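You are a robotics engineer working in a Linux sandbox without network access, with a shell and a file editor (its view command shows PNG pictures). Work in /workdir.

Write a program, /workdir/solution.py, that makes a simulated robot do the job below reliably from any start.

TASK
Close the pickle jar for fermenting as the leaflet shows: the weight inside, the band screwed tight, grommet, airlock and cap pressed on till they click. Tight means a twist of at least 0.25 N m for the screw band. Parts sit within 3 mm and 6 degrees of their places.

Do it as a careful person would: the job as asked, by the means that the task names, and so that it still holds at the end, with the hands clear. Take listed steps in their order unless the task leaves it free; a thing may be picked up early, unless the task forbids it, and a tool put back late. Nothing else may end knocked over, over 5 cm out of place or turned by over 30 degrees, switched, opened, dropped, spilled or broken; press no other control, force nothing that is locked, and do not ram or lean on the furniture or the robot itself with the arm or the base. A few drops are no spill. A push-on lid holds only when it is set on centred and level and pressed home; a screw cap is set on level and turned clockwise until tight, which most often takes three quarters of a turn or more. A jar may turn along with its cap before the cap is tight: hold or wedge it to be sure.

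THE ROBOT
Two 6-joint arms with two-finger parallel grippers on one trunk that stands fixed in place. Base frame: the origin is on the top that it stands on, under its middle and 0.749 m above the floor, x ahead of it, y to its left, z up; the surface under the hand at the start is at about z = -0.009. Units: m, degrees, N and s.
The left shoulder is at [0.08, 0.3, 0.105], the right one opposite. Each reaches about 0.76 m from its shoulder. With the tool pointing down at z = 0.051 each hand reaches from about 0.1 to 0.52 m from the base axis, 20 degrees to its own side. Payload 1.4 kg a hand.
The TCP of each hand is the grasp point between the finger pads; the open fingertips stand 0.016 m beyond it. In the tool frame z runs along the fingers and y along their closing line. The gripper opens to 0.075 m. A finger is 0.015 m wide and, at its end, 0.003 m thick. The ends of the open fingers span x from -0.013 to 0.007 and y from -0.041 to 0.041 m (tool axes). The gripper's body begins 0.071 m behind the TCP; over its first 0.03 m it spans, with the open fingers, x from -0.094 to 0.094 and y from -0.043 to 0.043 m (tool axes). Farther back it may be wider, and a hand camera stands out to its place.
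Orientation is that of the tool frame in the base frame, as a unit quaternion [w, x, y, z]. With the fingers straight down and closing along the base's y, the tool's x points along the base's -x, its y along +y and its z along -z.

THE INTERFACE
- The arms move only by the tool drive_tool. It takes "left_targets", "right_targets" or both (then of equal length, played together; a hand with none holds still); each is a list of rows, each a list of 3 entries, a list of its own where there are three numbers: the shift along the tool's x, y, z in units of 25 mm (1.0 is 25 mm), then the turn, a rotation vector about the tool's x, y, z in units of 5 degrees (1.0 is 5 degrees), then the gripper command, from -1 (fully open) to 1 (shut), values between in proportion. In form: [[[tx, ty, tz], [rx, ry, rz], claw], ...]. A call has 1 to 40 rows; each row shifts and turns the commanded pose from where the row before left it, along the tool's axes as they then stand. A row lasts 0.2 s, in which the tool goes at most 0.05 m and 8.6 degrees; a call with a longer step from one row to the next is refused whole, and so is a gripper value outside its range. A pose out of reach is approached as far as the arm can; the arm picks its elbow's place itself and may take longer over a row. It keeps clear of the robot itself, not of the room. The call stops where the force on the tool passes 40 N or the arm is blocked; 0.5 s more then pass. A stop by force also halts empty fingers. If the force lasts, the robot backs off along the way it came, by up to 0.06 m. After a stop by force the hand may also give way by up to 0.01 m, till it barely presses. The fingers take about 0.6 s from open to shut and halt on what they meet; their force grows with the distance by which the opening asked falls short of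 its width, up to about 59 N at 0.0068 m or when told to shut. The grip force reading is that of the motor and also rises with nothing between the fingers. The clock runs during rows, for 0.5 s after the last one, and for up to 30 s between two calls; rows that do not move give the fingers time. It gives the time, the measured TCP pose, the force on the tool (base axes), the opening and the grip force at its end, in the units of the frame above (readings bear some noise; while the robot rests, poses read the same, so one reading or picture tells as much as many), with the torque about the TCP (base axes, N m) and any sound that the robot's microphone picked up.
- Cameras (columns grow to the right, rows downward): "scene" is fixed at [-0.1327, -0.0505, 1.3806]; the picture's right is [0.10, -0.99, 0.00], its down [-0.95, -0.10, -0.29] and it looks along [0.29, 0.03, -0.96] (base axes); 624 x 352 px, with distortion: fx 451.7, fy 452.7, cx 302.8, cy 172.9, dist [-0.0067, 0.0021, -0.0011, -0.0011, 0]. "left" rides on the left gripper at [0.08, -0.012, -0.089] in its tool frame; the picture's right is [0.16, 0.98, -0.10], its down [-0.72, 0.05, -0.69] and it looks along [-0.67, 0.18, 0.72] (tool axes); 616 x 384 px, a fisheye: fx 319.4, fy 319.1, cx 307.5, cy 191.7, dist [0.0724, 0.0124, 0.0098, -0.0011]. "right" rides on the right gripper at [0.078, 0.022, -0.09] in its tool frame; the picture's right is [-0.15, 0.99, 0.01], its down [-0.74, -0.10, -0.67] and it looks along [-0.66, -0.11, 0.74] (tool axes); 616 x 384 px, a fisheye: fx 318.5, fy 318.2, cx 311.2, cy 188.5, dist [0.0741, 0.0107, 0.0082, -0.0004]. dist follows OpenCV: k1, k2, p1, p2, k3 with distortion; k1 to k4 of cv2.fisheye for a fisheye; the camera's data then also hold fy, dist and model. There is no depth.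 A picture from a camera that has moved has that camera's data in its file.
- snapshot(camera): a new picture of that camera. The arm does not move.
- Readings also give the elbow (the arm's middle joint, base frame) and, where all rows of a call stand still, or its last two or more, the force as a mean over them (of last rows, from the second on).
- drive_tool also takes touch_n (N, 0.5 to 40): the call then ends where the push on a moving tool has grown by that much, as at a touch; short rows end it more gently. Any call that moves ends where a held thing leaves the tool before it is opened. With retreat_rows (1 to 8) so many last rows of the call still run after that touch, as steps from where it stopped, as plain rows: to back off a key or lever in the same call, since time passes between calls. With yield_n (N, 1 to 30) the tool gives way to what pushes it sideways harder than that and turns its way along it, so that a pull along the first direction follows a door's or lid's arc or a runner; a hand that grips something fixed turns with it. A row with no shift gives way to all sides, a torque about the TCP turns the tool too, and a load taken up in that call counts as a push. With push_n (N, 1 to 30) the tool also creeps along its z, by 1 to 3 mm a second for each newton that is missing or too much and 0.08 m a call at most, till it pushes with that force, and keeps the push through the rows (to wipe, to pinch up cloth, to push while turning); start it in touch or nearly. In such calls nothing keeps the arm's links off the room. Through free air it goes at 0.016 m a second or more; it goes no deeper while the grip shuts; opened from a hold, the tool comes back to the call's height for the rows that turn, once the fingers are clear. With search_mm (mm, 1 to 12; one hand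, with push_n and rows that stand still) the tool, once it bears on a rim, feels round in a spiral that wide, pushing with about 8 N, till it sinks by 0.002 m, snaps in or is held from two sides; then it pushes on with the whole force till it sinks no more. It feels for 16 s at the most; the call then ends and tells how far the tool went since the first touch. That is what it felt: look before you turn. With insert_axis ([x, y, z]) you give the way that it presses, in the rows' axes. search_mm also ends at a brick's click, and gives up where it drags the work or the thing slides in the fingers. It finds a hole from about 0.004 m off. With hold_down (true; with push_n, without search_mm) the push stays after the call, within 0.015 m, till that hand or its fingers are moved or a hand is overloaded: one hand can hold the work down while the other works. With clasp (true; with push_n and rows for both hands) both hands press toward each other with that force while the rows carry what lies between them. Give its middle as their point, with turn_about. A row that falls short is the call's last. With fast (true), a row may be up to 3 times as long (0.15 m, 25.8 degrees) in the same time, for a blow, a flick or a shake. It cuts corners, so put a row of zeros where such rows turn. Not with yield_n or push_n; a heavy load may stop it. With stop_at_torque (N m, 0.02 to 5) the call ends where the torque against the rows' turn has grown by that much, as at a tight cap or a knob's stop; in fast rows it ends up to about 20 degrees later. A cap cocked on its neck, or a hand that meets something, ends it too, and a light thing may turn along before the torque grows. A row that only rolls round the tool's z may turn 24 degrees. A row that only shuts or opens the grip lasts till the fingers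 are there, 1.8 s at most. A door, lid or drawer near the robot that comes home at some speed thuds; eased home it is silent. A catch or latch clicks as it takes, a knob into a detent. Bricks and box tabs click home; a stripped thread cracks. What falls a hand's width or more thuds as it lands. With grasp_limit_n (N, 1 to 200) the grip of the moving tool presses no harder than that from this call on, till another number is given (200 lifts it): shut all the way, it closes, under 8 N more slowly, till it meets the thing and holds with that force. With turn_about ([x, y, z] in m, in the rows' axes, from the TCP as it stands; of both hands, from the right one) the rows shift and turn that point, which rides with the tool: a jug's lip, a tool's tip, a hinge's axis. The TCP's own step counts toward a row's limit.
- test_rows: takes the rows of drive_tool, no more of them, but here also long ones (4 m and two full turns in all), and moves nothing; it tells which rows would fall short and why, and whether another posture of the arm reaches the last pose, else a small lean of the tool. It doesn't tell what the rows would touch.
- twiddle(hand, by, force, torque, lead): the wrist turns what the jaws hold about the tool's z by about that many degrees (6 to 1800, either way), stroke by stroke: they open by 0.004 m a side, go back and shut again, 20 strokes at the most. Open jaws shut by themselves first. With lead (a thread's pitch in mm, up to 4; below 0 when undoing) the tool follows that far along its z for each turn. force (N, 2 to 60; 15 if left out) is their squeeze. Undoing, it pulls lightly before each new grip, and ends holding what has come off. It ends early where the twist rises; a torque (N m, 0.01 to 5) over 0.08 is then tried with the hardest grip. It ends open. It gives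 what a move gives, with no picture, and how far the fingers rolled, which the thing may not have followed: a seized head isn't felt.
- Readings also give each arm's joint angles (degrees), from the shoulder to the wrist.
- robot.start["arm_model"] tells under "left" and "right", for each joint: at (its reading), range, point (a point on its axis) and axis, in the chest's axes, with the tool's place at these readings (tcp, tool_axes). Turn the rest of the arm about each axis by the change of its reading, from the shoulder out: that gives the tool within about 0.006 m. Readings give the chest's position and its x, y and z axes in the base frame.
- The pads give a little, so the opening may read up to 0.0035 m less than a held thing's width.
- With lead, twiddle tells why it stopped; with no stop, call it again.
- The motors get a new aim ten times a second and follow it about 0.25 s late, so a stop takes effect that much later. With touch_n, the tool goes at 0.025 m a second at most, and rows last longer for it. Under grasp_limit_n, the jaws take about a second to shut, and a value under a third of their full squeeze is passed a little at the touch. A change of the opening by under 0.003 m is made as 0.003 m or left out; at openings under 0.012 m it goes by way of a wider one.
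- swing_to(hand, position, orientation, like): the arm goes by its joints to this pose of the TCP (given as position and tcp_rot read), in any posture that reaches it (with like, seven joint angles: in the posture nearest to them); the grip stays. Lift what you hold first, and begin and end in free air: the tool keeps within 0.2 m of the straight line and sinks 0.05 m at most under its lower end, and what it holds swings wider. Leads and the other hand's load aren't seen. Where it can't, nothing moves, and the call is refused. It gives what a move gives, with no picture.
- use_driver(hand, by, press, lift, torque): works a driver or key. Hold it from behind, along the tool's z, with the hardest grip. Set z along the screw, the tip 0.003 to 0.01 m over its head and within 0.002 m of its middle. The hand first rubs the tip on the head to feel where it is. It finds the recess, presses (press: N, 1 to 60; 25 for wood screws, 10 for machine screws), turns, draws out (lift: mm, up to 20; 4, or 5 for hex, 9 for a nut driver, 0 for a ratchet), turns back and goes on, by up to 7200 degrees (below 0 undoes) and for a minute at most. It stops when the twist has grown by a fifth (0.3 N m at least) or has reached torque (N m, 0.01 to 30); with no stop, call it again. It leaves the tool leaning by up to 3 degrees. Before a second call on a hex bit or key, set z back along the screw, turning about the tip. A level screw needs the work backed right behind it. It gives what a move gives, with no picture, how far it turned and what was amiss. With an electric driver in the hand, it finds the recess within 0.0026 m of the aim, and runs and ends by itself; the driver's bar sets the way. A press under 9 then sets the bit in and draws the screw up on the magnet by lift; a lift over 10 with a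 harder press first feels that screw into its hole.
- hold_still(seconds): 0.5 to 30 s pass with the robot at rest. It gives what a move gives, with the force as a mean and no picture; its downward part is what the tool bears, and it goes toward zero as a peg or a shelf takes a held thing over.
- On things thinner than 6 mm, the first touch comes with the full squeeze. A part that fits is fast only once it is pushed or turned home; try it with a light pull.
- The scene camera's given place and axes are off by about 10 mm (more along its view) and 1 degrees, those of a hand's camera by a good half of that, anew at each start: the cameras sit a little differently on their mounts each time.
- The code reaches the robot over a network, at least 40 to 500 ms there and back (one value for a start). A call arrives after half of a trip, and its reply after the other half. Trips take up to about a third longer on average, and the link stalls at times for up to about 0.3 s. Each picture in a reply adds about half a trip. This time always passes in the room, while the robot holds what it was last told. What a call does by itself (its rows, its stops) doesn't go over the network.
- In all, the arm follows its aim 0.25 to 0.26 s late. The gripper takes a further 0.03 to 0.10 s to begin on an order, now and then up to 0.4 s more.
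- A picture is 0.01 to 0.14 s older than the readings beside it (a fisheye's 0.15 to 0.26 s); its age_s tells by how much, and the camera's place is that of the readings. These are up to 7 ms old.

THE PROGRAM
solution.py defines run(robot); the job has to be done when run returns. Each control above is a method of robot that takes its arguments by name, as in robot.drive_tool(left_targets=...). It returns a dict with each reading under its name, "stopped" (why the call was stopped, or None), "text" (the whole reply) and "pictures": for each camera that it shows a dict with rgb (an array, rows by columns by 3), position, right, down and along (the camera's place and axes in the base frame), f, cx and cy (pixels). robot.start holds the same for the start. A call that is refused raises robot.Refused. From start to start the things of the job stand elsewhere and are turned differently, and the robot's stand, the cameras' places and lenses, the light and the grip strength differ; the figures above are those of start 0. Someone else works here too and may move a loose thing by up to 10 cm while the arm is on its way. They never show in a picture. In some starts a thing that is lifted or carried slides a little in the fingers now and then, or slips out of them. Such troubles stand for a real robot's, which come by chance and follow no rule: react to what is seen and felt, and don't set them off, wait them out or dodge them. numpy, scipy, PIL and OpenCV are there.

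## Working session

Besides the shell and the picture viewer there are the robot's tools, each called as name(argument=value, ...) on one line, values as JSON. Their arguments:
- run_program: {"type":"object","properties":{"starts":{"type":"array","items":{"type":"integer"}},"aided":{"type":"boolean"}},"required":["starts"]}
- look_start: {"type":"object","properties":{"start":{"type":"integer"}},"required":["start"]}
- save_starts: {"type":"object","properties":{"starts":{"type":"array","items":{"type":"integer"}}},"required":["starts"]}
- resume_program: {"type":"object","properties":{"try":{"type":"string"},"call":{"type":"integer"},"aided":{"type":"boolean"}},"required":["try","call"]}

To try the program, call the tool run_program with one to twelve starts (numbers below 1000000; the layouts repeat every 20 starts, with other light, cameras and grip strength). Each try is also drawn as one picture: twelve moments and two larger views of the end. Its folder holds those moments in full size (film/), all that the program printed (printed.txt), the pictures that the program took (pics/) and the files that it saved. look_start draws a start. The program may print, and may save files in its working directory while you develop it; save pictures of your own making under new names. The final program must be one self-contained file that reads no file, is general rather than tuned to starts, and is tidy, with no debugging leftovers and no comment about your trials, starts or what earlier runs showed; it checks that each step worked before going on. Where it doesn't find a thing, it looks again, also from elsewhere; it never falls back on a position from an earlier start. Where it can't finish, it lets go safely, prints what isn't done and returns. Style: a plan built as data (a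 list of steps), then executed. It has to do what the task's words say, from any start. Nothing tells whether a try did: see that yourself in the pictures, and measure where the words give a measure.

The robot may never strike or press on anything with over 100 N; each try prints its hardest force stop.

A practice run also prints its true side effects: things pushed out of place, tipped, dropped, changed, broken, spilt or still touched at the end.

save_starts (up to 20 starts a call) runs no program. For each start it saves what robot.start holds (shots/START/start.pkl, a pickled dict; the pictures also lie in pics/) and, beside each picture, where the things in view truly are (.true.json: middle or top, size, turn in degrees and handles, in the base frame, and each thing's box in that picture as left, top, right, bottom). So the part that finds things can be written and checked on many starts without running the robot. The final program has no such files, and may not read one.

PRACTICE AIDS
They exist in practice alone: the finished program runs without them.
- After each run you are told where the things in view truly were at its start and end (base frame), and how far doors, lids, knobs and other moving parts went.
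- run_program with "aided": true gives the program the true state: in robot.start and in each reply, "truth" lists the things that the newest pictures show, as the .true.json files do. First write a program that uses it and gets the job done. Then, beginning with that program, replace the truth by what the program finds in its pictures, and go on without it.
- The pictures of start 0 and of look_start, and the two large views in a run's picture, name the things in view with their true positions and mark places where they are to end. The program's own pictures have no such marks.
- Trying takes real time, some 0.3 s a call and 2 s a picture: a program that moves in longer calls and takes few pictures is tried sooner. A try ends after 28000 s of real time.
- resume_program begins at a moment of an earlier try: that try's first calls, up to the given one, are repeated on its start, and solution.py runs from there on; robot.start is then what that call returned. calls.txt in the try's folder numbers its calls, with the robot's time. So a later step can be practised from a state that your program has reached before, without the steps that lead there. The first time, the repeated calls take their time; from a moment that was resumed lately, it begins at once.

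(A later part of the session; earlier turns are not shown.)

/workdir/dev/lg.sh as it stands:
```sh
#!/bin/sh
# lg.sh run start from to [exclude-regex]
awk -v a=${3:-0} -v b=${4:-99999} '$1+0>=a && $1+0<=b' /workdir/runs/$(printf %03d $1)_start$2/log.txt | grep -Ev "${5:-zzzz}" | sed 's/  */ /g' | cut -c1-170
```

```bash
cd /workdir; cat src/s8_job.py
```

```text
# ---------------------------------------------------------------- the skills of the job

THREAD_LEAD = 3.8 * MM / (2 * np.pi)
TIGHT = 0.33  # newton metres: the twist that is asked for, and a margin for the wrist's friction
PRESS = 30  # newtons


class Job(Handler):
    """The steps of closing the jar. Each one ends by checking its result, and raises a Setback if that is wrong."""

    def station_cost(self, spot):
        """How awkward the rest of the job is if the jar stands at a spot."""
        poses = self.world.poses
        jar, poses[JAR] = poses[JAR], upright(spot)
        grips = [self.fetch_cost(step.part, spot + step.clearance * UP)
                 for step in PLAN if step.part in poses and step.part is not JAR]
        poses[JAR] = jar
        return sum(grips) + 40 * self.spot_costs(JAR, spot, self.arms)

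    def station_jar(self, _=None, leeway=1.6):
        """Sees to it that the jar stands level and clear of other things, where both arms can work on it."""
        if JAR not in self.world.poses:
            self.find(JAR)
        jar = self.world.poses[JAR]
        spots = self.free_spots(JAR, self.arms, 8)
        here, *there = (self.station_cost(spot) for spot in [jar.place] + spots)
        if AIRLOCK not in self.world.fitted and (here > min(there) + leeway or angle_between(jar.axis, UP) > TIPPED):
            spot = spots[np.argmin(there)]
            arm = self.fetch(JAR, spot + 0.03 * UP)
            self.set_down(arm, spot)
            if not self.examine(arm, JAR):
                raise Setback('the jar does not stand level')
        self.place_jar(self.world.poses[JAR].at(JAR.shape.middle))

    def hemmed_in(self, step):
        """Tells whether a step's part lies on the table where it cannot be gripped."""
        loose = step.part in self.world.poses and not self.world.lies_on_jar(step.part)
        return loose and self.fetch_cost(step.part, self.world.poses[JAR].at(step.clearance)) >= HOPELESS

    def place_jar(self, point):
        self.world.poses[JAR] = self.world.standing(point)

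    def sight_seat(self, arm, reach):
        """Where a hand's own camera shows the jar's top to be, as measured from the held part, and how sure that is."""
        shape, view = self.world.seat_shape(), self.look(arm)
        self.check_hold(arm, view)
        view = view.without(arm.held.to_world(arm.load.shape.hull))
        seat = sight(view, shape, [self.world.poses[JAR]], reach, 0.3 * DEG, shape.height)
        if seat.support < self.world.seat_proof():
            del self.world.poses[JAR]
            raise Setback('the jar is not where it was')
        return [(seat.at(shape.height), seat.doubt[:3, :3] + depth_doubt(view, arm.load.shape, arm.held.place))]

    def sight_gap(self, arm):
        """The same from the other hand's camera, which sees how far the part is from the first one."""
        part, shape, jar = arm.load, self.world.seat_shape(), self.world.poses[JAR]
        view, hand, held = self.look(self.other(arm)), hand_bodies(arm.tool, arm.width), arm.held
        seat = sight(view.without(*hand, held.to_world(part.shape.hull)), shape, [jar], 8 * MM, 0.3 * DEG, shape.height)
        view.eye = view.eye + jar.at(shape.height) - seat.at(shape.height)
        slides = along(spread(7, 1.5) * MM, unit(held.place - arm.model.camera_on(arm.tool).place))
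        guesses = [held] + [held.shifted(slide) for slide in slides]
        seen = sight(view.without(*hand), part.shape, guesses, 3 * MM, 2 * part.grip.play, 0.0)
        if seat.support < self.world.seat_proof() or seen.support < 0.8 * part.proof:
            return []
        return [(jar.at(shape.height) + held.place - seen.place, (seat.doubt + seen.doubt)[:3, :3])]

    def over_seat(self, arm, height):
        return self.holding_at(arm, upright(self.world.poses[JAR].at(arm.load.seat + height)))

    def present(self, step):
        """Fetches a step's part and holds it level and centred just over its seat. Returns the arm."""
        part, world = step.part, self.world
        if JAR not in world.poses or self.hemmed_in(step):
            self.station_jar(leeway=8)
        arm = self.fetch(part, world.poses[JAR].at(step.clearance))
        self.travel(arm, arm.model.joints(arm.within_reach(self.over_seat(arm, step.entry + 0.025))))
        self.place_jar(blend(self.sight_seat(arm, 0.015)))
        top = world.poses[JAR].at(world.seat_shape().height)
        sightings = [(top, scatter(UP, 1.5 * MM, 3 * MM))]
        arm.move(self.over_seat(arm, step.entry + 0.014))
        watched = self.watch(self.other(arm), world.poses[JAR].at(part.seat + step.entry), beside=arm)
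        for _ in range(3):
            arm.settle(self.over_seat(arm, step.entry + 8 * MM), MM)
            sightings += self.sight_seat(arm, 7 * MM) + (self.sight_gap(arm) if watched else [])
            self.place_jar(blend(sightings))
            if norm((arm.held.place - world.poses[JAR].place) * FLAT) < 1.5 * MM:
                break
        arm.hold = arm.held.shifted((top - blend(sightings)) * UP).seen_from(arm.tool)
        return arm

    def views_of_top(self, part):
        """Yields a view of a part's seat from each hand, with the jar's pose as that view shows it."""
        jar, height = self.world.poses[JAR], part.seat + part.shape.height
        whole = self.world.seat_shape(*[part] * (part is not FLOAT))
        for arm in sorted(self.arms, key=lambda each: norm(each.tool.place - jar.at(height))):
            if self.watch(arm, jar.at(height)):
                view = self.look(arm)
                yield view, sight(view, whole, [jar], 0.014, 0.3 * DEG, height)

    def inspect(self, part):
        """Tells by both hands' cameras whether a part sits in its place on the jar, and notes where it is."""
        world, jar = self.world, self.world.poses[JAR]
        layer, below = stack([part]), world.seat_shape()
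        layer, below = (Turned(layer.sections + below.sections, shape.rims, shape.walls) for shape in (layer, below))
        middle, gaps, tilts = part.seat + part.shape.middle, [], []
        for view, whole in self.views_of_top(part):
            guesses = [whole.turned(swing(UP, axis), whole.at(middle)) for axis in inclined((0, 7, 14), 45)]
            seen = sight(view, layer, guesses, 5 * MM, 3 * DEG, middle)
            seat = fit([view], below, upright(seen.at(middle) - middle * UP), 2 * MM, 0.4 * DEG, pivot=middle)
            if seen.support > 0.7 * part.proof and part.likeness([view], seen.shifted(part.seat * seen.axis)) > 0.1:
                gaps.append((seen.at(middle) - seat.at(middle), (seen.doubt + seat.doubt)[:3, :3]))
                tilts.append((np.cross(UP, seen.axis), seen.doubt[3:, 3:]))
        if not gaps:
            return False
        seated = upright(jar.at(part.seat))
        world.poses[part] = seated.turned(turn(blend(tilts)), jar.at(middle)).shifted(blend(gaps))
        return norm(blend(gaps)) < 3 * MM and norm(blend(tilts)) < (10 if part is WEIGHT else 4) * DEG

    def glimpse(self, part):
        """Tells whether a part shows through the mouth of what it was dropped into, without standing out of it."""
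        shares = [[part.likeness([view], jar.shifted((part.seat + rise) * UP)) for rise in (0, 0.02)]
                  for view, jar in self.views_of_top(part)]
        inside, above = np.max(shares + [[0, 0]], 0)
        return inside > 0.04 and above < 0.35

    def accept(self, part):
        self.world.poses.pop(part, None)
        self.world.fitted.append(part)

    def check_level(self, arm):
        """Makes sure that what the held part bears on has not tipped it in the fingers."""
        self.check_hold(arm, self.look(arm), proof=0.38)
        if angle_between(arm.held.axis, UP) > 12 * DEG:
            raise Setback(f'the {arm.load.name} has tipped in the fingers')

    def seek(self, arm, step, doubtful=False):
        """Lowers the held part into its seat; where it bears on the rim, tries the next likeliest place.

        If doubtful, only a rim that was felt counts, and not its expected height. Returns the pose that was aimed for.
        """
        centred, rim = self.over_seat(arm, step.release), step.entry - step.release
        offsets, snaps = grid(spread(6, 0.3), spread(3, 0.3), [0]) * MM, self.link.snaps
        odds = np.exp(-norm(offsets / [1.5 * MM, 0.7 * MM, 1]))
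        offsets, heights, tried = offsets @ about(UP, -arm.bearing_to(centred.place)), [], []

        def tap(offset):
            target, clear = centred.shifted(offset), max([rim, *heights]) + 3 * MM
            if heights:
                arm.move(arm.tool.shifted((clear - arm.height_over(target)) * UP))
            arm.settle(target.shifted(clear * UP), 0.5 * MM)
            heights.append(arm.lower(target, 5, MM))
            tried.append((arm.tool.place - centred.place) * FLAT)

        for _ in range(8 if doubtful else 14):
            tap(offsets[odds.argmax()])
            odds *= 1 - 0.95 * np.exp(-(norm(offsets - tried[-1]) / (1.1 * MM)) ** 4)
            sunk = max([-np.inf if doubtful else rim, *heights]) - max(2.5 * MM, 0.45 * rim)
            if self.link.snaps == snaps and heights[-1] >= sunk > min(heights):
                tap(tried[np.argmin(heights)])
            if self.link.snaps > snaps or heights[-1] < sunk:
                if self.link.snaps == snaps:
                    self.check_level(arm)
                return centred.shifted(tried[-1])
        if doubtful:
            return self.seek(arm, step)
        raise Setback(f'the {step.part.name} does not go in')

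    def lay_in(self, step):
        self.put_in(step, self.inspect)

    def drop_in(self, step):
        self.put_in(step, self.glimpse)

    def put_in(self, step, in_place):
        part = step.part
        if not (self.world.lies_on_jar(part) and in_place(part)):
            arm = self.present(step)
            self.let_go(arm, self.seek(arm, step))
            if not in_place(part):
                raise Setback(f'the {part.name} is not in its place')
        self.accept(part)

    def press_in(self, step):
        """Presses a part on till it clicks, and again while that has shaken one of the push fits loose."""
        part = step.part
        if part not in self.world.fitted:
            if not (self.world.lies_on_jar(part) and self.link.clicks >= step.clicks):
                self.snap_on(step)
            self.accept(part)
        for _ in range(3):
            if self.link.clicks < step.clicks:
                self.press_again(part)
        if self.link.clicks < step.clicks:
            raise Setback('a push fit has come loose')

    def snap_on(self, step):
        part, arm = step.part, self.present(step)
        snaps = self.link.snaps
        try:
            target = self.press_held(arm, step)
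        except Setback:
            if self.link.snaps == snaps or not arm.load:
                raise
            target = arm.tool
        self.let_go(arm, target, pushing=part is not GROMMET)
        if self.link.snaps == snaps and part is not AIRLOCK:
            self.push_home(arm, part, target)
        if self.link.snaps == snaps:
            raise Setback(f'the {part.name} did not click')

    def press_held(self, arm, step):
        """Finds the held part's seat and presses it in, if the hand is upright enough. Returns the pose aimed for."""
        snaps = self.link.snaps
        for doubtful in (False, True):
            target = self.seek(arm, step, doubtful)
            if self.link.snaps > snaps or angle_between(target.axis, -UP) > STEEP:
                break
            arm.set_fingers(0.0, FIRM_GRIP)
            if self.link.snaps == snaps:
                arm.lower(target, PRESS, 0.016)
            if self.link.snaps > snaps:
                break
            arm.ease_off(target)
            self.check_level(arm)
        return target

    def push_home(self, arm, part, target):
        """Presses with the fingertips on the top of a part that was let go at a pose."""
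        top = target.shifted(self.world.poses[part].at(part.shape.height) - target.to_world(FINGERTIP))
        arm.move(top.shifted(0.016 * UP))
        arm.set_fingers(0.45 * part.grip.width)
        arm.settle(top.shifted(8 * MM * UP), MM)
        arm.lower(top, PRESS, 0.018)
        arm.move(arm.ease_off(top).shifted(0.025 * UP))

    def press_again(self, part):
        """Grips the topmost part where it sits, and presses it down with all that is under it."""
        world = self.world
        world.fitted.remove(part)
        world.poses[part] = upright(world.poses[JAR].at(part.seat))
        try:
            arm = self.grasp(part, world.poses[part].place)
            if arm:
                target = arm.tool
                arm.set_fingers(0.0, FIRM_GRIP)
                arm.lower(target, PRESS, 0.016)
                self.let_go(arm, target, pushing=part is not GROMMET)
        finally:
            self.accept(part)

    def start_thread(self, step):
        """Sets the band level on the jar's thread, or grips it where it already sits so. Returns the arm and grip."""
        jar = self.world.poses.get(JAR)
        arm = self.world.lies_on_jar(BAND) and self.grasp(BAND, jar.at(step.clearance))
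        if arm:
            rise = (arm.held.place - jar.at(BAND.seat))[2]
            if rise < (step.entry + step.release) / 2 and angle_between(arm.held.axis, UP) < 4 * DEG:
                return arm, arm.tool
            self.lift(arm)
        arm = self.present(step)
        grip = self.seek(arm, step)
        self.park(self.other(arm))
        self.twist(arm, grip, -20 * DEG, 6)
        return arm, grip

    def screw_on(self, step):
        """Turns the band till it is tight. If it is then not down and level, turns it back off the thread."""
        arm, grip = self.start_thread(step)
        tight, strokes = False, 0
        while not tight and strokes < 14:
            grip, sweep = self.regrip_band(arm, grip, -1)
            strokes += 1
            if self.twist(arm, grip, sweep + 10 * DEG, 22, stop_at_torque=TIGHT) or arm.moment[2] > 0.7 * TIGHT:
                self.twist(arm, arm.ease_off(self.as_turned(arm, grip)), -10 * DEG, 27)
                tight = arm.moment[2] > TIGHT
        self.let_go(arm, self.as_turned(arm, grip))
        self.place_jar(self.world.poses[BAND].place)
        if tight and self.inspect(BAND):
            return self.accept(BAND)
        self.park(self.other(arm))
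        self.travel(arm, arm.model.joints(arm.within_reach(grip.shifted(0.03 * UP))))
        for _ in range(min(strokes, 7) + 1):
            grip, sweep = self.regrip_band(arm, grip, 1)
            self.twist(arm, grip, sweep, 27 if tight else 8)
            tight = False
        self.let_go(arm, self.as_turned(arm, grip))
        raise Setback('the band did not screw down tight and level')

    def as_turned(self, arm, grip):
        """A grip on the band, turned about the band's axis as far as the hand has got."""
        angle = bearing(arm.tool.axes[:, 1]) - bearing(grip.axes[:, 1])
        return grip.turned(about(UP, angle), grip.to_world(PINCH))

    def regrip_band(self, arm, grip, sense):
        """Takes the band anew, for as long a turn as the arm can make in a sense. Returns that grip and turn."""
        if arm.load:
            arm.ease_off(self.as_turned(arm, grip))
            self.world.poses[BAND], arm.load = upright(arm.held.place), None
        arm.set_fingers(FULL_OPENING)
        view, felt = self.look(arm), self.world.poses[BAND]
        seen = sight(view, BAND.shape, [felt], 6 * MM, 2 * DEG, BAND.grip.height)
        if seen.support < BAND.proof:
            raise Setback('the band is not where it was')
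        centre = blend([(seen.at(BAND.grip.height), seen.doubt[:3, :3]), (felt.at(BAND.grip.height), np.eye(3) * 2e-6)])
        pitch = min([angle_between(grip.axis, -UP), *self.pitch_costs(arm, BAND, centre)[0]])
        strokes = [self.stroke(arm, centre, pitch + more * DEG, sense) for more in (0, 3, 6, 10)]
        grip, sweep = max(strokes, key=lambda stroke: min(abs(stroke[1]), 98 * DEG))
        if abs(sweep) < 22 * DEG:
            raise Setback('there is no room to turn the band')
        arm.settle(grip, MM)
        arm.set_fingers(0.0, BAND.grip.force)
        del self.world.poses[BAND]
        arm.load, arm.hold = BAND, upright(centre - BAND.grip.height * UP).seen_from(grip)
        return grip, sweep

    def stroke(self, arm, centre, pitch, sense):
        """The first pose and the angle of the longest turn that a pitched hand can make about a point."""
        yaws = sense * spread(60, 5) * DEG
        axes = hand_axes(arm.bearing_to(centre) + yaws, pitch)
        tools = Pose(centre - apply(axes, PINCH), axes)
        room = self.room(arm, arm.model.joints(tools), FULL_OPENING, [JAR, BAND])
        usable = (arm.slack(tools) > 4 * DEG) & (room > 5 * MM)
        stretch = max(np.split(np.arange(len(yaws)), np.flatnonzero(~usable)), key=len)
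        first = stretch[:2][-1]
        return tools[first], yaws[stretch[-1]] - yaws[first]

    def twist(self, arm, grip, angle, push, **options):
        """Turns the held band, pressing the jar down so that it cannot turn along. Tells whether that was stopped."""
        depth, centre = 0.0, grip.to_world(PINCH)
        while arm.force[2] < push and depth < 0.03:
            depth += np.clip((push + 2 - arm.force[2]) / 3000, 1.5 * MM, 6 * MM)
            arm.move(grip.shifted(-depth * UP), push=min(push, 2000 * depth))
        aims = [arm.command(grip.turned(about(UP, each), centre).shifted((THREAD_LEAD * each - depth) * UP), push)
                for each in stepped(0, angle, int(abs(angle) / (3 * DEG)) + 1)]
        return arm.drive(aims + aims[-1:] * 2, **options)

    def recover(self):
        """Draws both hands back from whatever they were doing, and notes where a lost part will have landed."""
        for arm in self.arms:
            part, arm.dropped = arm.dropped, None
            if part and self.world.on_jar(arm.held.place):
                self.world.poses[part] = upright(self.world.poses[JAR].at(part.seat + 4 * MM))
            with suppress(Setback):
                if not arm.load and arm.opening < arm.width - 2 * MM:
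                    arm.set_fingers(arm.width + 0.012)
                if self.world and self.room(arm, arm.joints[None]) < 0.01:
                    self.lift(arm)

    def withdraw(self):
        """Sets down whatever is still held, if need be right where it is, and takes both hands clear."""
        for put_away, arm in product((self.set_down, self.set_down, self.leave), self.arms):
            try:
                if arm.load:
                    put_away(arm)
                self.park(arm)
            except Setback:
                self.recover()


# ---------------------------------------------------------------- the plan

@dataclass(frozen=True)
class Step:
    """entry and release are heights over the part's seat: where it clears what it goes into, and where it is let go.

    clicks is how many push fits have to be home at the end of the step.
    """
    words: str
    skill: object
    part: Part = None
    entry: float = 0.0
    release: float = 0.0
    clicks: int = 0

    @property
    def clearance(self):
        """How high over the jar's foot the hand must be able to hold the part's foot."""
        return self.part.seat + self.entry + 6 * MM


ATTEMPTS = 8
PLAN = [
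    Step('look over the table', Job.survey),
    Step('stand the jar where both hands reach it', Job.station_jar, JAR),
    Step('lay the weight into the jar', Job.lay_in, WEIGHT, entry=0.026),
    Step('lay the sealing ring on the rim', Job.lay_in, RING, entry=0.005, release=0.001),
    Step('lay the lid on the ring', Job.lay_in, LID, entry=0.006, release=0.001),
    Step('screw the band tight', Job.screw_on, BAND, entry=0.018, release=0.007),
    Step('press the grommet into the lid', Job.press_in, GROMMET, entry=0.006, clicks=1),
    Step('press the airlock into the grommet', Job.press_in, AIRLOCK, entry=0.013, clicks=2),
    Step('put the float into the airlock', Job.drop_in, FLOAT, entry=0.035, release=0.023),
    Step('press the cap on the airlock', Job.press_in, CAP, entry=0.009, clicks=3),
]


def carry_out(job, step):
    for _ in range(ATTEMPTS):
        try:
            job.free_hands(keep=step.part)
            step.skill(job, step)
            return True
        except (Setback, LookupError, ValueError) as setback:
            print(f'Setback: {setback}.')
            job.recover()
    return False


def run(robot):
    job, steps = Job(robot), list(PLAN)
    while steps and carry_out(job, steps[0]):
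        steps.pop(0)
    job.withdraw()
    print('Not done: ' + '; '.join(step.words for step in steps) if steps else 'The jar is closed.')
```

```bash
cd /workdir/dev; ./lg.sh 34 284 460 520 '^ *[0-9]+ +[lr] n[0-9]|sight |blend|lower \(|twist|head pan' | cut -c1-220 | head -120
```

```text
 462 === put the float into the airlock t=895.0
 462 present
 462 take
 462 grip left cost inf q(-129 37 -73 19 64 62) pitch 22
 462 grip right cost inf q(132 30 -68 -23 -18 -12) pitch 24
 462 rearrange
 462 take
 462 grip left cost inf q(-124 52 -80 28 37 79) pitch 50
 462 grip right cost 18.5 q(137 80 -111 24 -25 -12) pitch 75
 465 note airlock float True s0.49 (-22 -111 1) t90.9 T(-18 -113 4) t90
 465 grip right cost 21.0 q(137 78 -110 23 -26 -11) pitch 75
 475 hold airlock float (-0.6 0.8 3.1) ax(-46.9 -0.1)
 475 set_down
 476 ! drive_tool {'stopped': 'stopped in row 16 (right hand): the held thing left the tool; the commanded pose is now the measured one', 'heard': 'thud'}
 476 PRINT Setback: the airlock float slipped out of the fingers.
 476 recover
 476 present
 476 find
 480 watch left True q(-133 119 -134 63 -2 -4) d0.19
 481 note airlock float True s0.51 (-169 67 1) t88.9 T(-158 67 4) t89
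 481 take
 481 grip left cost inf q(-153 -3 0 -56 29 10) pitch 22
 481 grip right cost inf q(137 -2 -0 -56 -34 -20) pitch 24
 481 rearrange
 481 take
 481 grip left cost 10.1 q(-149 43 -59 -4 16 29) pitch 60
 481 grip right cost 19.9 q(136 44 -56 16 -27 -37) pitch 75
 483 PRINT Setback: INJECTED travel<grasp<take<rearrange<fetch<present<put_in<drop_in<carry_out<run.
 483 recover
 484 present
 484 take
 484 grip left cost inf q(-153 -3 0 -56 29 10) pitch 22
 484 grip right cost inf q(137 -2 -0 -56 -34 -20) pitch 24
 484 rearrange
 484 take
 484 grip left cost 13.1 q(-149 43 -59 -4 16 29) pitch 60
 484 grip right cost 22.9 q(136 44 -56 16 -27 -37) pitch 75
 486 note airlock float True s0.54 (-165 72 1) t88.9 T(-158 67 4) t89
 486 grip left cost 14.2 q(-150 46 -63 -2 16 30) pitch 60
 496 hold airlock float (1.5 0.3 0.2) ax(-49.4 0.5)
 496 set_down
 496 PRINT Setback: there is no free way for the arm.
 496 recover
 496 present
 496 set_down
 496 PRINT Setback: there is no free way for the arm.
 496 recover
 496 present
 496 set_down
 496 PRINT Setback: there is no free way for the arm.
 496 recover
 496 present
 496 set_down
 496 PRINT Setback: there is no free way for the arm.
 496 recover
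 496 present
 496 set_down
 496 PRINT Setback: there is no free way for the arm.
 496 recover
 496 present
 496 set_down
 496 PRINT Setback: there is no free way for the arm.
 496 recover
 496 set_down
 496 recover
 496 set_down
 496 recover
 508 LOWERED 6.3 T(-157 66 4) t89
 508 let_go
 514 PRINT Not done: put the float into the airlock; press the cap on the airlock
 514 END t=1050.4 cpu=255 jar:(249 18 70) t0 band:(0 0 1) t0 y123/-173 lid:(0 0 1) t0 ring:(0 0 0) t0 cap:(294 -198 14) t0 floa:(-157 66 4) t89 weig:(1 0 1) t0 grom:(0 0 
```

```bash
cd /workdir; cat src/s5_arm.py; cat dev/common.py | head -120
```

```text
# ---------------------------------------------------------------- moving an arm

class Setback(Exception):
    """An attempt went wrong in a way that another attempt may put right."""


class Link:
    """The robot's controls. Counts how often push fits were heard to snap home, and to pop out again."""

    def __init__(self, robot):
        self.robot, self.snaps, self.pops = robot, 0, 0

    def call(self, control, **arguments):
        try:
            reply = getattr(self.robot, control)(**arguments)
        except self.robot.Refused as refusal:
            raise Setback(f'{control} was refused: {refusal}') from refusal
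        heard = str(reply.get('heard'))
        self.snaps += heard.count('snap')
        self.pops += heard.count('pop')
        return reply

    @property
    def clicks(self):
        """How many push fits are home."""
        return self.snaps - self.pops

    def picture(self, camera):
        return self.call('snapshot', camera=camera)['pictures'][camera]


def stepped(a, b, count):
    return [a + (b - a) * (i + 1) / count for i in range(count)]


class Arm:
    """One arm. The poses that it is given are true ones; its model turns them into commands."""
    WRIST_GIVE = np.array([0, 0, 0, 0.1, 0.1, 0])  # radians for each newton metre

    def __init__(self, link, side):
        self.link, self.side, self.sign = link, side, 1 if side == 'left' else -1
        start = link.robot.start
        self.note(start)
        linkage = Linkage(start['arm_model'][side], np.array(start['chest position']))
        self.model = ArmModel(linkage, self.reading, View(start['pictures'][side]), self.width)
        self.aim, self.trim, self.adrift, self.opening = self.reading, np.zeros(6), True, FULL_OPENING
        self.load = self.hold = self.dropped = None

    def note(self, reply):
        axes = Rotation.from_quat(np.roll(reply[f'{self.side}_tcp_rot'], -1)).as_matrix()
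        self.reading = Pose(np.array(reply[f'{self.side}_position']), axes)
        self.force = np.array(reply.get(f'{self.side}_mean force', reply[f'{self.side}_force']))
        self.moment = np.array(reply[f'{self.side}_moment'])
        self.width = reply[f'{self.side}_gripper_width']

    @property
    def joints(self):
        return self.model.linkage.joints(self.reading.place, self.reading.axes)

    @property
    def tool(self):
        return self.model.true(self.reading)

    @property
    def held(self):
        """Where the part in the hand is."""
        return self.tool.carrying(self.hold)

    def unloaded(self):
        """This arm as it would be with nothing in its hand."""
        arm = copy(self)
        arm.load = None
        return arm

    def slack(self, pose):
        return self.model.slack(self.model.joints(pose))

    def height_over(self, target):
        return (self.tool.place - target.place)[2]

    def bearing_to(self, point):
        return bearing(point - self.model.linkage.base)

    def look(self):
        return self.model.view(self.link.picture(self.side), self.width)

    def spheres(self, joints, opening):
        """Middles and radii of spheres that cover the hand, its load, the arm and, last of all, its foot."""
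        hand = [(*point, 0.029) for point in grid([-0.072, -0.040, -0.005], spread(0.072, 0.036), [-0.09])]
        hand += [(*point, 0.016) for point in grid([-0.083, -0.066], spread(0.051, 0.017), [-0.06])]
        hand += [(*self.model.mount.place, 0.026), (0.03, 0, -0.13, 0.02), (-0.044, 0, -0.125, 0.04)]
        for near, far in zip(FINGER_SECTIONS, FINGER_SECTIONS[1:]):
            for front, _, _, back in stepped(far, near, 4):
                radius = back[1] / 2
                hand += [(x, side * (opening / 2 + radius), front[2] - 1.5 * MM, radius)
                         for side in (1, -1) for x in np.linspace(front[0] + radius, back[0] - radius, 3)]
        if self.load:
            hull = self.load.shape.hull
            hand += [(*point, 0) for point in self.hold.to_world(np.vstack([hull, hull[::2] * [0.5, 0.5, 1]]))]
        hand, tool, chain = np.array(hand), self.model.pose(joints), self.model.skeleton(joints)
        shares = np.r_[5, 4.5, np.linspace(4, 3, 6), np.linspace(2, 1, 7), 0.5]
        links = np.maximum(0, 1 - abs(shares[:, None] - np.arange(6))) @ chain
        middles = tool.place[..., None, :] + hand[:, :3] @ np.swapaxes(tool.axes, -1, -2)
        pitched_back = np.maximum(0, tool.axes[..., 2, :1])
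        droop = 0.25 * np.minimum(0, hand[:, 0]) * (hand[:, 3] > 0) * pitched_back
        return np.concatenate([middles + along(droop, UP), links], -2), np.r_[hand[:, 3], [0.045] * len(shares)]

    def own_room(self, joints, middles, radii):
        """The least gap between the hand's spheres and the arm's own base and upper arm."""
        middles, radii = middles[:, radii < 0.045], radii[radii < 0.045]
        chain = self.model.skeleton(joints)[:, :, None]
        gaps = []
        for a, b, radius in ((chain[:, 0], chain[:, 1], 0.06), (chain[:, 1], chain[:, 2], 0.05)):
            share = np.clip(dot(middles - a, b - a) / dot(b - a, b - a), 0, 1)
            gaps.append(norm(middles - a - along(share, b - a)) - radius - radii)
        return np.min(gaps, (0, 2))

    def within_reach(self, pose):
        """A pose, pitched up about the foot of the load as far as the arm needs in order to reach it."""
        centre = pose.to_world(self.hold.place) if self.load else pose.place
        pitched = pose.turned(about(heading(self.model.joints(pose)[0] - np.pi / 2), np.arange(60) * DEG), centre)
        return pitched[np.argmax(self.slack(pitched) > DEG)]

    def posture(self, degrees):
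        return np.radians(degrees) * [self.sign, 1, 1, 1, self.sign, self.sign]

    def raised(self, joints, height, reach):
        """A posture like the given one, with the tool at least that high and at most that far out."""
        tool = self.model.pose(joints)
        out = (tool.place - self.model.linkage.base) * FLAT
        shift = max(0, height - tool.place[2]) * UP - max(0, norm(out) - reach) * heading(joints[0])
        tool = self.within_reach(tool.shifted(shift))
        return self.model.joints(tool) if shift.any() and self.slack(tool) > 0 else joints

    def path(self, postures):
        """Joint angles, one set for each row, that lead through the postures."""
        rows = []
        for a, b in zip(postures, postures[1:]):
            places, axes = self.model.linkage.pose(np.array([a] + stepped(a, b, 10)))
            turns = norm(turn_vector(np.swapaxes(axes[:-1], 1, 2) @ axes[1:]))
            count = 10 * max(norm(np.diff(places, axis=0)).max() / 0.025, turns.max() / (7 * DEG))
            rows += stepped(a, b, int(count + 0.99))
        return np.array(rows or postures[-1:])

    def drive(self, aims, **options):
        """Commands a series of poses as they are read. Returns why it stopped early, if it did."""
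        claw = 1 - 2 * min(self.opening / FULL_OPENING, 1)
        for first in range(0, len(aims), 40):
            chunk = aims[first:first + 40]
            steps = [after.seen_from(before) for before, after in zip([self.aim] + chunk, chunk)]
            rows = [[(step.place / 0.025).tolist(), (turn_vector(step.axes) / (5 * DEG)).tolist(), claw]
                    for step in steps]
            reply = self.link.call('drive_tool', **{f'{self.side}_targets': rows}, **options)
            self.note(reply)
            self.aim = chunk[-1]
            stop = reply['stopped'] or next((key for key in reply if 'out of reach' in key), '')
            if stop:
                self.aim, self.trim, self.adrift = self.reading, np.zeros(6), True
            if self.load and ('left the tool' in stop or self.width < 0.4 * self.load.grip.width):
                self.dropped, self.load = self.load, None
                raise Setback(f'the {self.dropped.name} slipped out of the fingers')
            if stop:
                return stop
        return None

    def command(self, target, push=0.0):
        """The aim for a true pose, allowing for how the wrist gives under a downward push."""
        joints = self.model.joints(target)
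        levers = (self.model.pose(joints + 1e-4 * np.eye(6)).place - self.model.pose(joints).place)[:, 2] / 1e-4
        joints = np.clip(joints + self.trim - push * levers * self.WRIST_GIVE, *self.model.limits)
        return Pose(*self.model.linkage.pose(joints))

    def line_to(self, aim, pace):
        step = aim.seen_from(self.aim)
        whole = np.r_[step.place, turn_vector(step.axes)]
        count = 1 + int(max(norm(whole[:3]) / pace, norm(whole[3:]) / (5 * DEG)))
        return [self.aim.carrying(Pose(way[:3], turn(way[3:]))) for way in stepped(0, whole, count)]

    def move(self, target, pace=0.012, push=0.0, **options):
        """Goes straight to a pose, by at most pace in each row."""
        target = self.within_reach(target)
        if self.slack(target) < -2 * DEG:
            raise Setback('a pose is out of reach')
        aims = self.line_to(self.command(target, push), pace)
        return self.drive(aims + aims[-1:] * 2, **options)

    def settle(self, target, tolerance=0.6 * MM, pace=0.012):
        """Goes to a pose in free air and takes out what the soft joints fall short by."""
        target = self.within_reach(target)
        for attempt in range(8):
            stop = self.move(target, pace)
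            miss = self.tool.seen_from(target)
            if stop or norm(miss.place) > (0.003 if norm(self.force) > 13 else 0.018):
                raise Setback('the hand met something on its way')
            if max(norm(miss.place), 0.025 * norm(turn_vector(miss.axes))) < max(tolerance, attempt * 0.3 * MM):
                return
            self.trim += (0.8 if attempt < 3 else 0.4) * (self.model.joints(target) - self.joints)
        raise Setback('the hand does not come to rest where it should')

    def lower(self, target, force, beyond):
        """Goes down to a pose or a bit beyond, till a force, a click or a skid ends that. Returns the height left."""
        height, push, friction, snaps = self.height_over(target), 0.0, None, self.link.snaps
        while push < force and self.link.snaps == snaps and self.height_over(target) > -beyond:
            height -= 2 * MM if friction is None or height < 0.012 or push > 3 else 4 * MM
            aim, before = target.shifted(height * UP), self.tool
            if self.move(aim, push=push) or height < -0.05:
                break
            friction = min(self.force[2], 4.0) if friction is None else friction
            push, skid = max(0.0, self.force[2] - friction), (self.tool.place - aim.place) * FLAT
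            if push > 15 and norm(skid) > 6 * MM:
                break
            if push < 3 and self.height_over(before) < -0.7 * MM:
                self.trim += 0.6 * (self.model.joints(self.tool.shifted(-skid)) - self.joints)
        return self.height_over(target)

    def ease_off(self, target):
        """Rises over a pose till the hand barely pushes down, and returns where it then is."""
        for _ in range(5):
            if self.force[2] < 7:
                break
            self.move(target.shifted((self.height_over(target) - MM) * UP))
        return target.shifted(self.height_over(target) * UP)

    def follow(self, path):
        """Goes along a path of joint angles through free air. If it is stopped, it backs off and returns why."""
        if self.adrift:
            self.aim, self.adrift = self.reading, False
            quaternion = np.roll(Rotation.from_matrix(self.aim.axes).as_quat(), 1).tolist()
            with suppress(Setback):
                self.link.call('swing_to', hand=self.side, position=self.aim.place.tolist(), orientation=quaternion)
        self.trim = np.zeros(6)
        aims = Pose(*self.model.linkage.pose(path))
        stop = self.drive(self.line_to(aims[0], 0.04) + [aims[i] for i in [*range(1, len(path)), -1, -1]])
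        if self.load is not JAR and norm(self.force) > 9 and norm(self.reading.place - self.aim.place) > 8 * MM:
            stop = 'the hand bears on something'
        if stop:
            self.drive(self.line_to(aims[max(0, norm(path - self.joints).argmin() - 3)], 0.012))
        return stop

    def set_fingers(self, opening, force=None):
        self.opening = opening
        self.drive([self.aim] * 2, **({'grasp_limit_n': force} if force else {}))
import pickle,json,glob,sys,os,time
os.environ['OMP_NUM_THREADS']=os.environ['OPENBLAS_NUM_THREADS']='1'
for _f in sorted(glob.glob('/workdir/src/s[0-9]_*.py')): exec(compile(open(_f).read(),_f,'exec'))
from sheet import sheet
cv2.setNumThreads(1)
np.set_printoptions(linewidth=220,suppress=True,precision=2)
NAMES={'pickle jar':'jar','glass weight':'weight','sealing ring':'ring','vented lid':'lid','airlock float':'float','screw band':'band','grommet':'grommet','airlock':'airlock','airlock cap':'cap','pickling board':'board','pickling leaflet':'leaflet'}
def rd(r,h): return Pose(np.array(r[h+'_position']),Rotation.from_quat(np.roll(r[h+'_tcp_rot'],-1)).as_matrix())
def survey_log(s): return pickle.load(open(glob.glob(f'/workdir/runs/01[01]_start{s}/log.pkl')[0],'rb'))
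def crop(view, P, size=310, marks=True, pad=24):
    U = view.project(P); u = (U.max(0) + U.min(0)) / 2; k = size / (np.ptp(U, axis=0).max() + pad)
    M = np.array([[-k, 0, size / 2 + k * u[0]], [0, -k, size / 2 + k * u[1]]])
    im = cv2.warpAffine(view.image, M, (size, size), flags=cv2.INTER_CUBIC)
    im = (255 * (im / max(np.percentile(im, 99.5),1)).clip(0, 1) ** 0.7).astype(np.uint8)
    if marks:
        for p,c in zip(U @ M[:, :2].T + M[:, 2],sample(view.clear,U)): cv2.circle(im, tuple((p * 16).astype(int)), 8, (0, 0, 255) if c>.5 else (255,0,255), -1, cv2.LINE_AA, 4)
    return im
def overlay(view, P, im=None, col=(0,255,255)):
    im = view.image.clip(0,255).astype(np.uint8) if im is None else im
    for p in view.project(P):
        if abs(p).max()<2000: cv2.circle(im, tuple((p * 16).astype(int)), 10, col, -1, cv2.LINE_AA, 4)
    return im
def pmap(f,xs):
    import multiprocessing as mp
    with mp.get_context('fork').Pool(2) as p: return p.map(f,xs,1)
def load_survey(s):
    L=survey_log(s); st=L[0]; M={}
    for i,h in enumerate(('left','right')):
        K=Linkage(st['arm_model'][h],np.array(st['chest position']))
        M[h]=ArmModel(K,rd(st,h),View(st['pictures'][h]),st[h+'_gripper_width'])
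    M['scene']=FixedCamera()
    V=[View(L[3]['pictures']['scene'],M['scene'])]
    for e in L[4:]:
        h=e['cam']; V.append(M[h].view(e['pictures'][h],e['read'][h+'_gripper_width']))
    for e in L[1:3]:
        h=e['cam']; V.append(M[h].view(e['pictures'][h],e['read'][h+'_gripper_width']))
    for v,e in zip(V,L[3:]):
        v.arms=[x for h in('left','right') for x in M[h].bodies(M[h].linkage.joints(rd(e['read'],h).place,rd(e['read'],h).axes),e['read'][h+'_gripper_width'])[:2 if e['cam']==h else None]]
    T={}
    for e in L: T.update({NAMES[t['name']]:t for t in e['truth'] if t['name'] in NAMES})
    return M,V,T
def foot(t): return np.r_[t['centre'][:2],t['foot_top_z'][0]]
def calibrated(s):
    M,V,T=load_survey(s); E,b=pickle.load(open('/workdir/dev/cal.pkl','rb'))[s]; b=Pose(*b)
    for h in M: M[h].errors=E[h]
    for v in V: v.place()
    tb=T['board']; G=b.carrying(Pose(np.zeros(3),np.eye(3)).seen_from(Pose(foot(tb)+.015*UP,about(UP,tb['yaw']*DEG))))
    return M,V,T,b,G
def run_views(path,s):
    M,V,T,b,G=calibrated(s); out=[]
    for e in pickle.load(open(f'/workdir/runs/{path}_start{s}/log.pkl','rb')):
        T=dict(T); T.update({NAMES[t['name']]:t for t in e.get('truth',[]) if t['name'] in NAMES})
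        h=e.get('cam')
        if h in('left','right') and e['read']:
            v=M[h].view(e['pictures'][h],e['read'][h+'_gripper_width']); v.tag=e['tag']; v.T=T; v.side=h; v.w=e['read'][h+'_gripper_width']; out.append(v)
    return M,out,b,G
class Fake:
    class Refused(Exception): pass
BY={p.name:p for p in PARTS}; BY['pickle jar']=JAR
def _p(x): return x and Pose(*x)
def rundir(run,s): return f'/workdir/runs/{run:03d}_start{s}'
class Replay:
    def __init__(self,run,s=None):
        self.dir=rundir(run,s) if s is not None else run; self.rec=pickle.load(open(self.dir+'/rec.pkl','rb')); self.looks=pickle.load(open(self.dir+'/looks.pkl','rb'))
        self.files=sorted((f for f in glob.glob(self.dir+'/pics/*.png') if not f.split('/')[-1].startswith('000_')),key=lambda f:int(f.split('/')[-1].split('_')[0]))
        r=Fake(); r.start=self.rec[0][2]
        for c,p in r.start['pictures'].items(): p['rgb']=cv2.imread(f'{self.dir}/pics/000_{c}.png')[...,::-1]
        self.job=Job(r); self.name=self.dir.split('/')[-1].replace('_start',':')
    def at(self,n):
        L=n if isinstance(n,dict) else next(l for l in self.looks if l['n']==n); J=self.job
        for a in J.arms:
            d=L['arms'][a.side]; a.reading=_p(d['reading']); a.width=a.opening=d['width']; a.load=BY.get(d['load']); a.hold=_p(d['hold']); a.model.errors=d['errors']; a.model.cast=d['cast']
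        J.scene_camera.errors,J.scene_camera.cast=L['scene']
        w=L['world']
        if w:
            W=J.world=World.__new__(World); W.board=_p(w['board']); W.fixtures=[(a.model.stand.to_world(a.model.linkage.base), FOOT_PLATE) for a in J.arms]+list(MAST); W.leaflet=_p(w['leaflet']); W.table=W.board.place[2]-BOARD_SIZE[2]; W.poses={BY[k]:_p(v) for k,v in w['poses'].items()}; W.fitted=[BY[k] for k in w['fitted']]
        pic=dict(self.rec[L['n']][2]['pictures'][L['side']]); f=self.files[L['pic']-1]; assert L['side'] in f; pic['rgb']=cv2.imread(f)[...,::-1]
        arm={a.side:a for a in J.arms}.get(L['side'])
        v=arm.model.view(pic,arm.width) if arm else View(pic,J.scene_camera)
        v.arms=[b for e in J.arms for b in e.model.bodies(e.joints,e.width)[:2 if e is arm else None]]
        v.arm=arm; v.T={NAMES.get(k,k):t for k,t in L['truth'].items()}; v.L=L
        return v
def rundirs(*runs): return [d for r in runs for d in sorted(glob.glob(f'/workdir/runs/{r:03d}_start*')) if os.path.exists(d+'/looks.pkl')]
```

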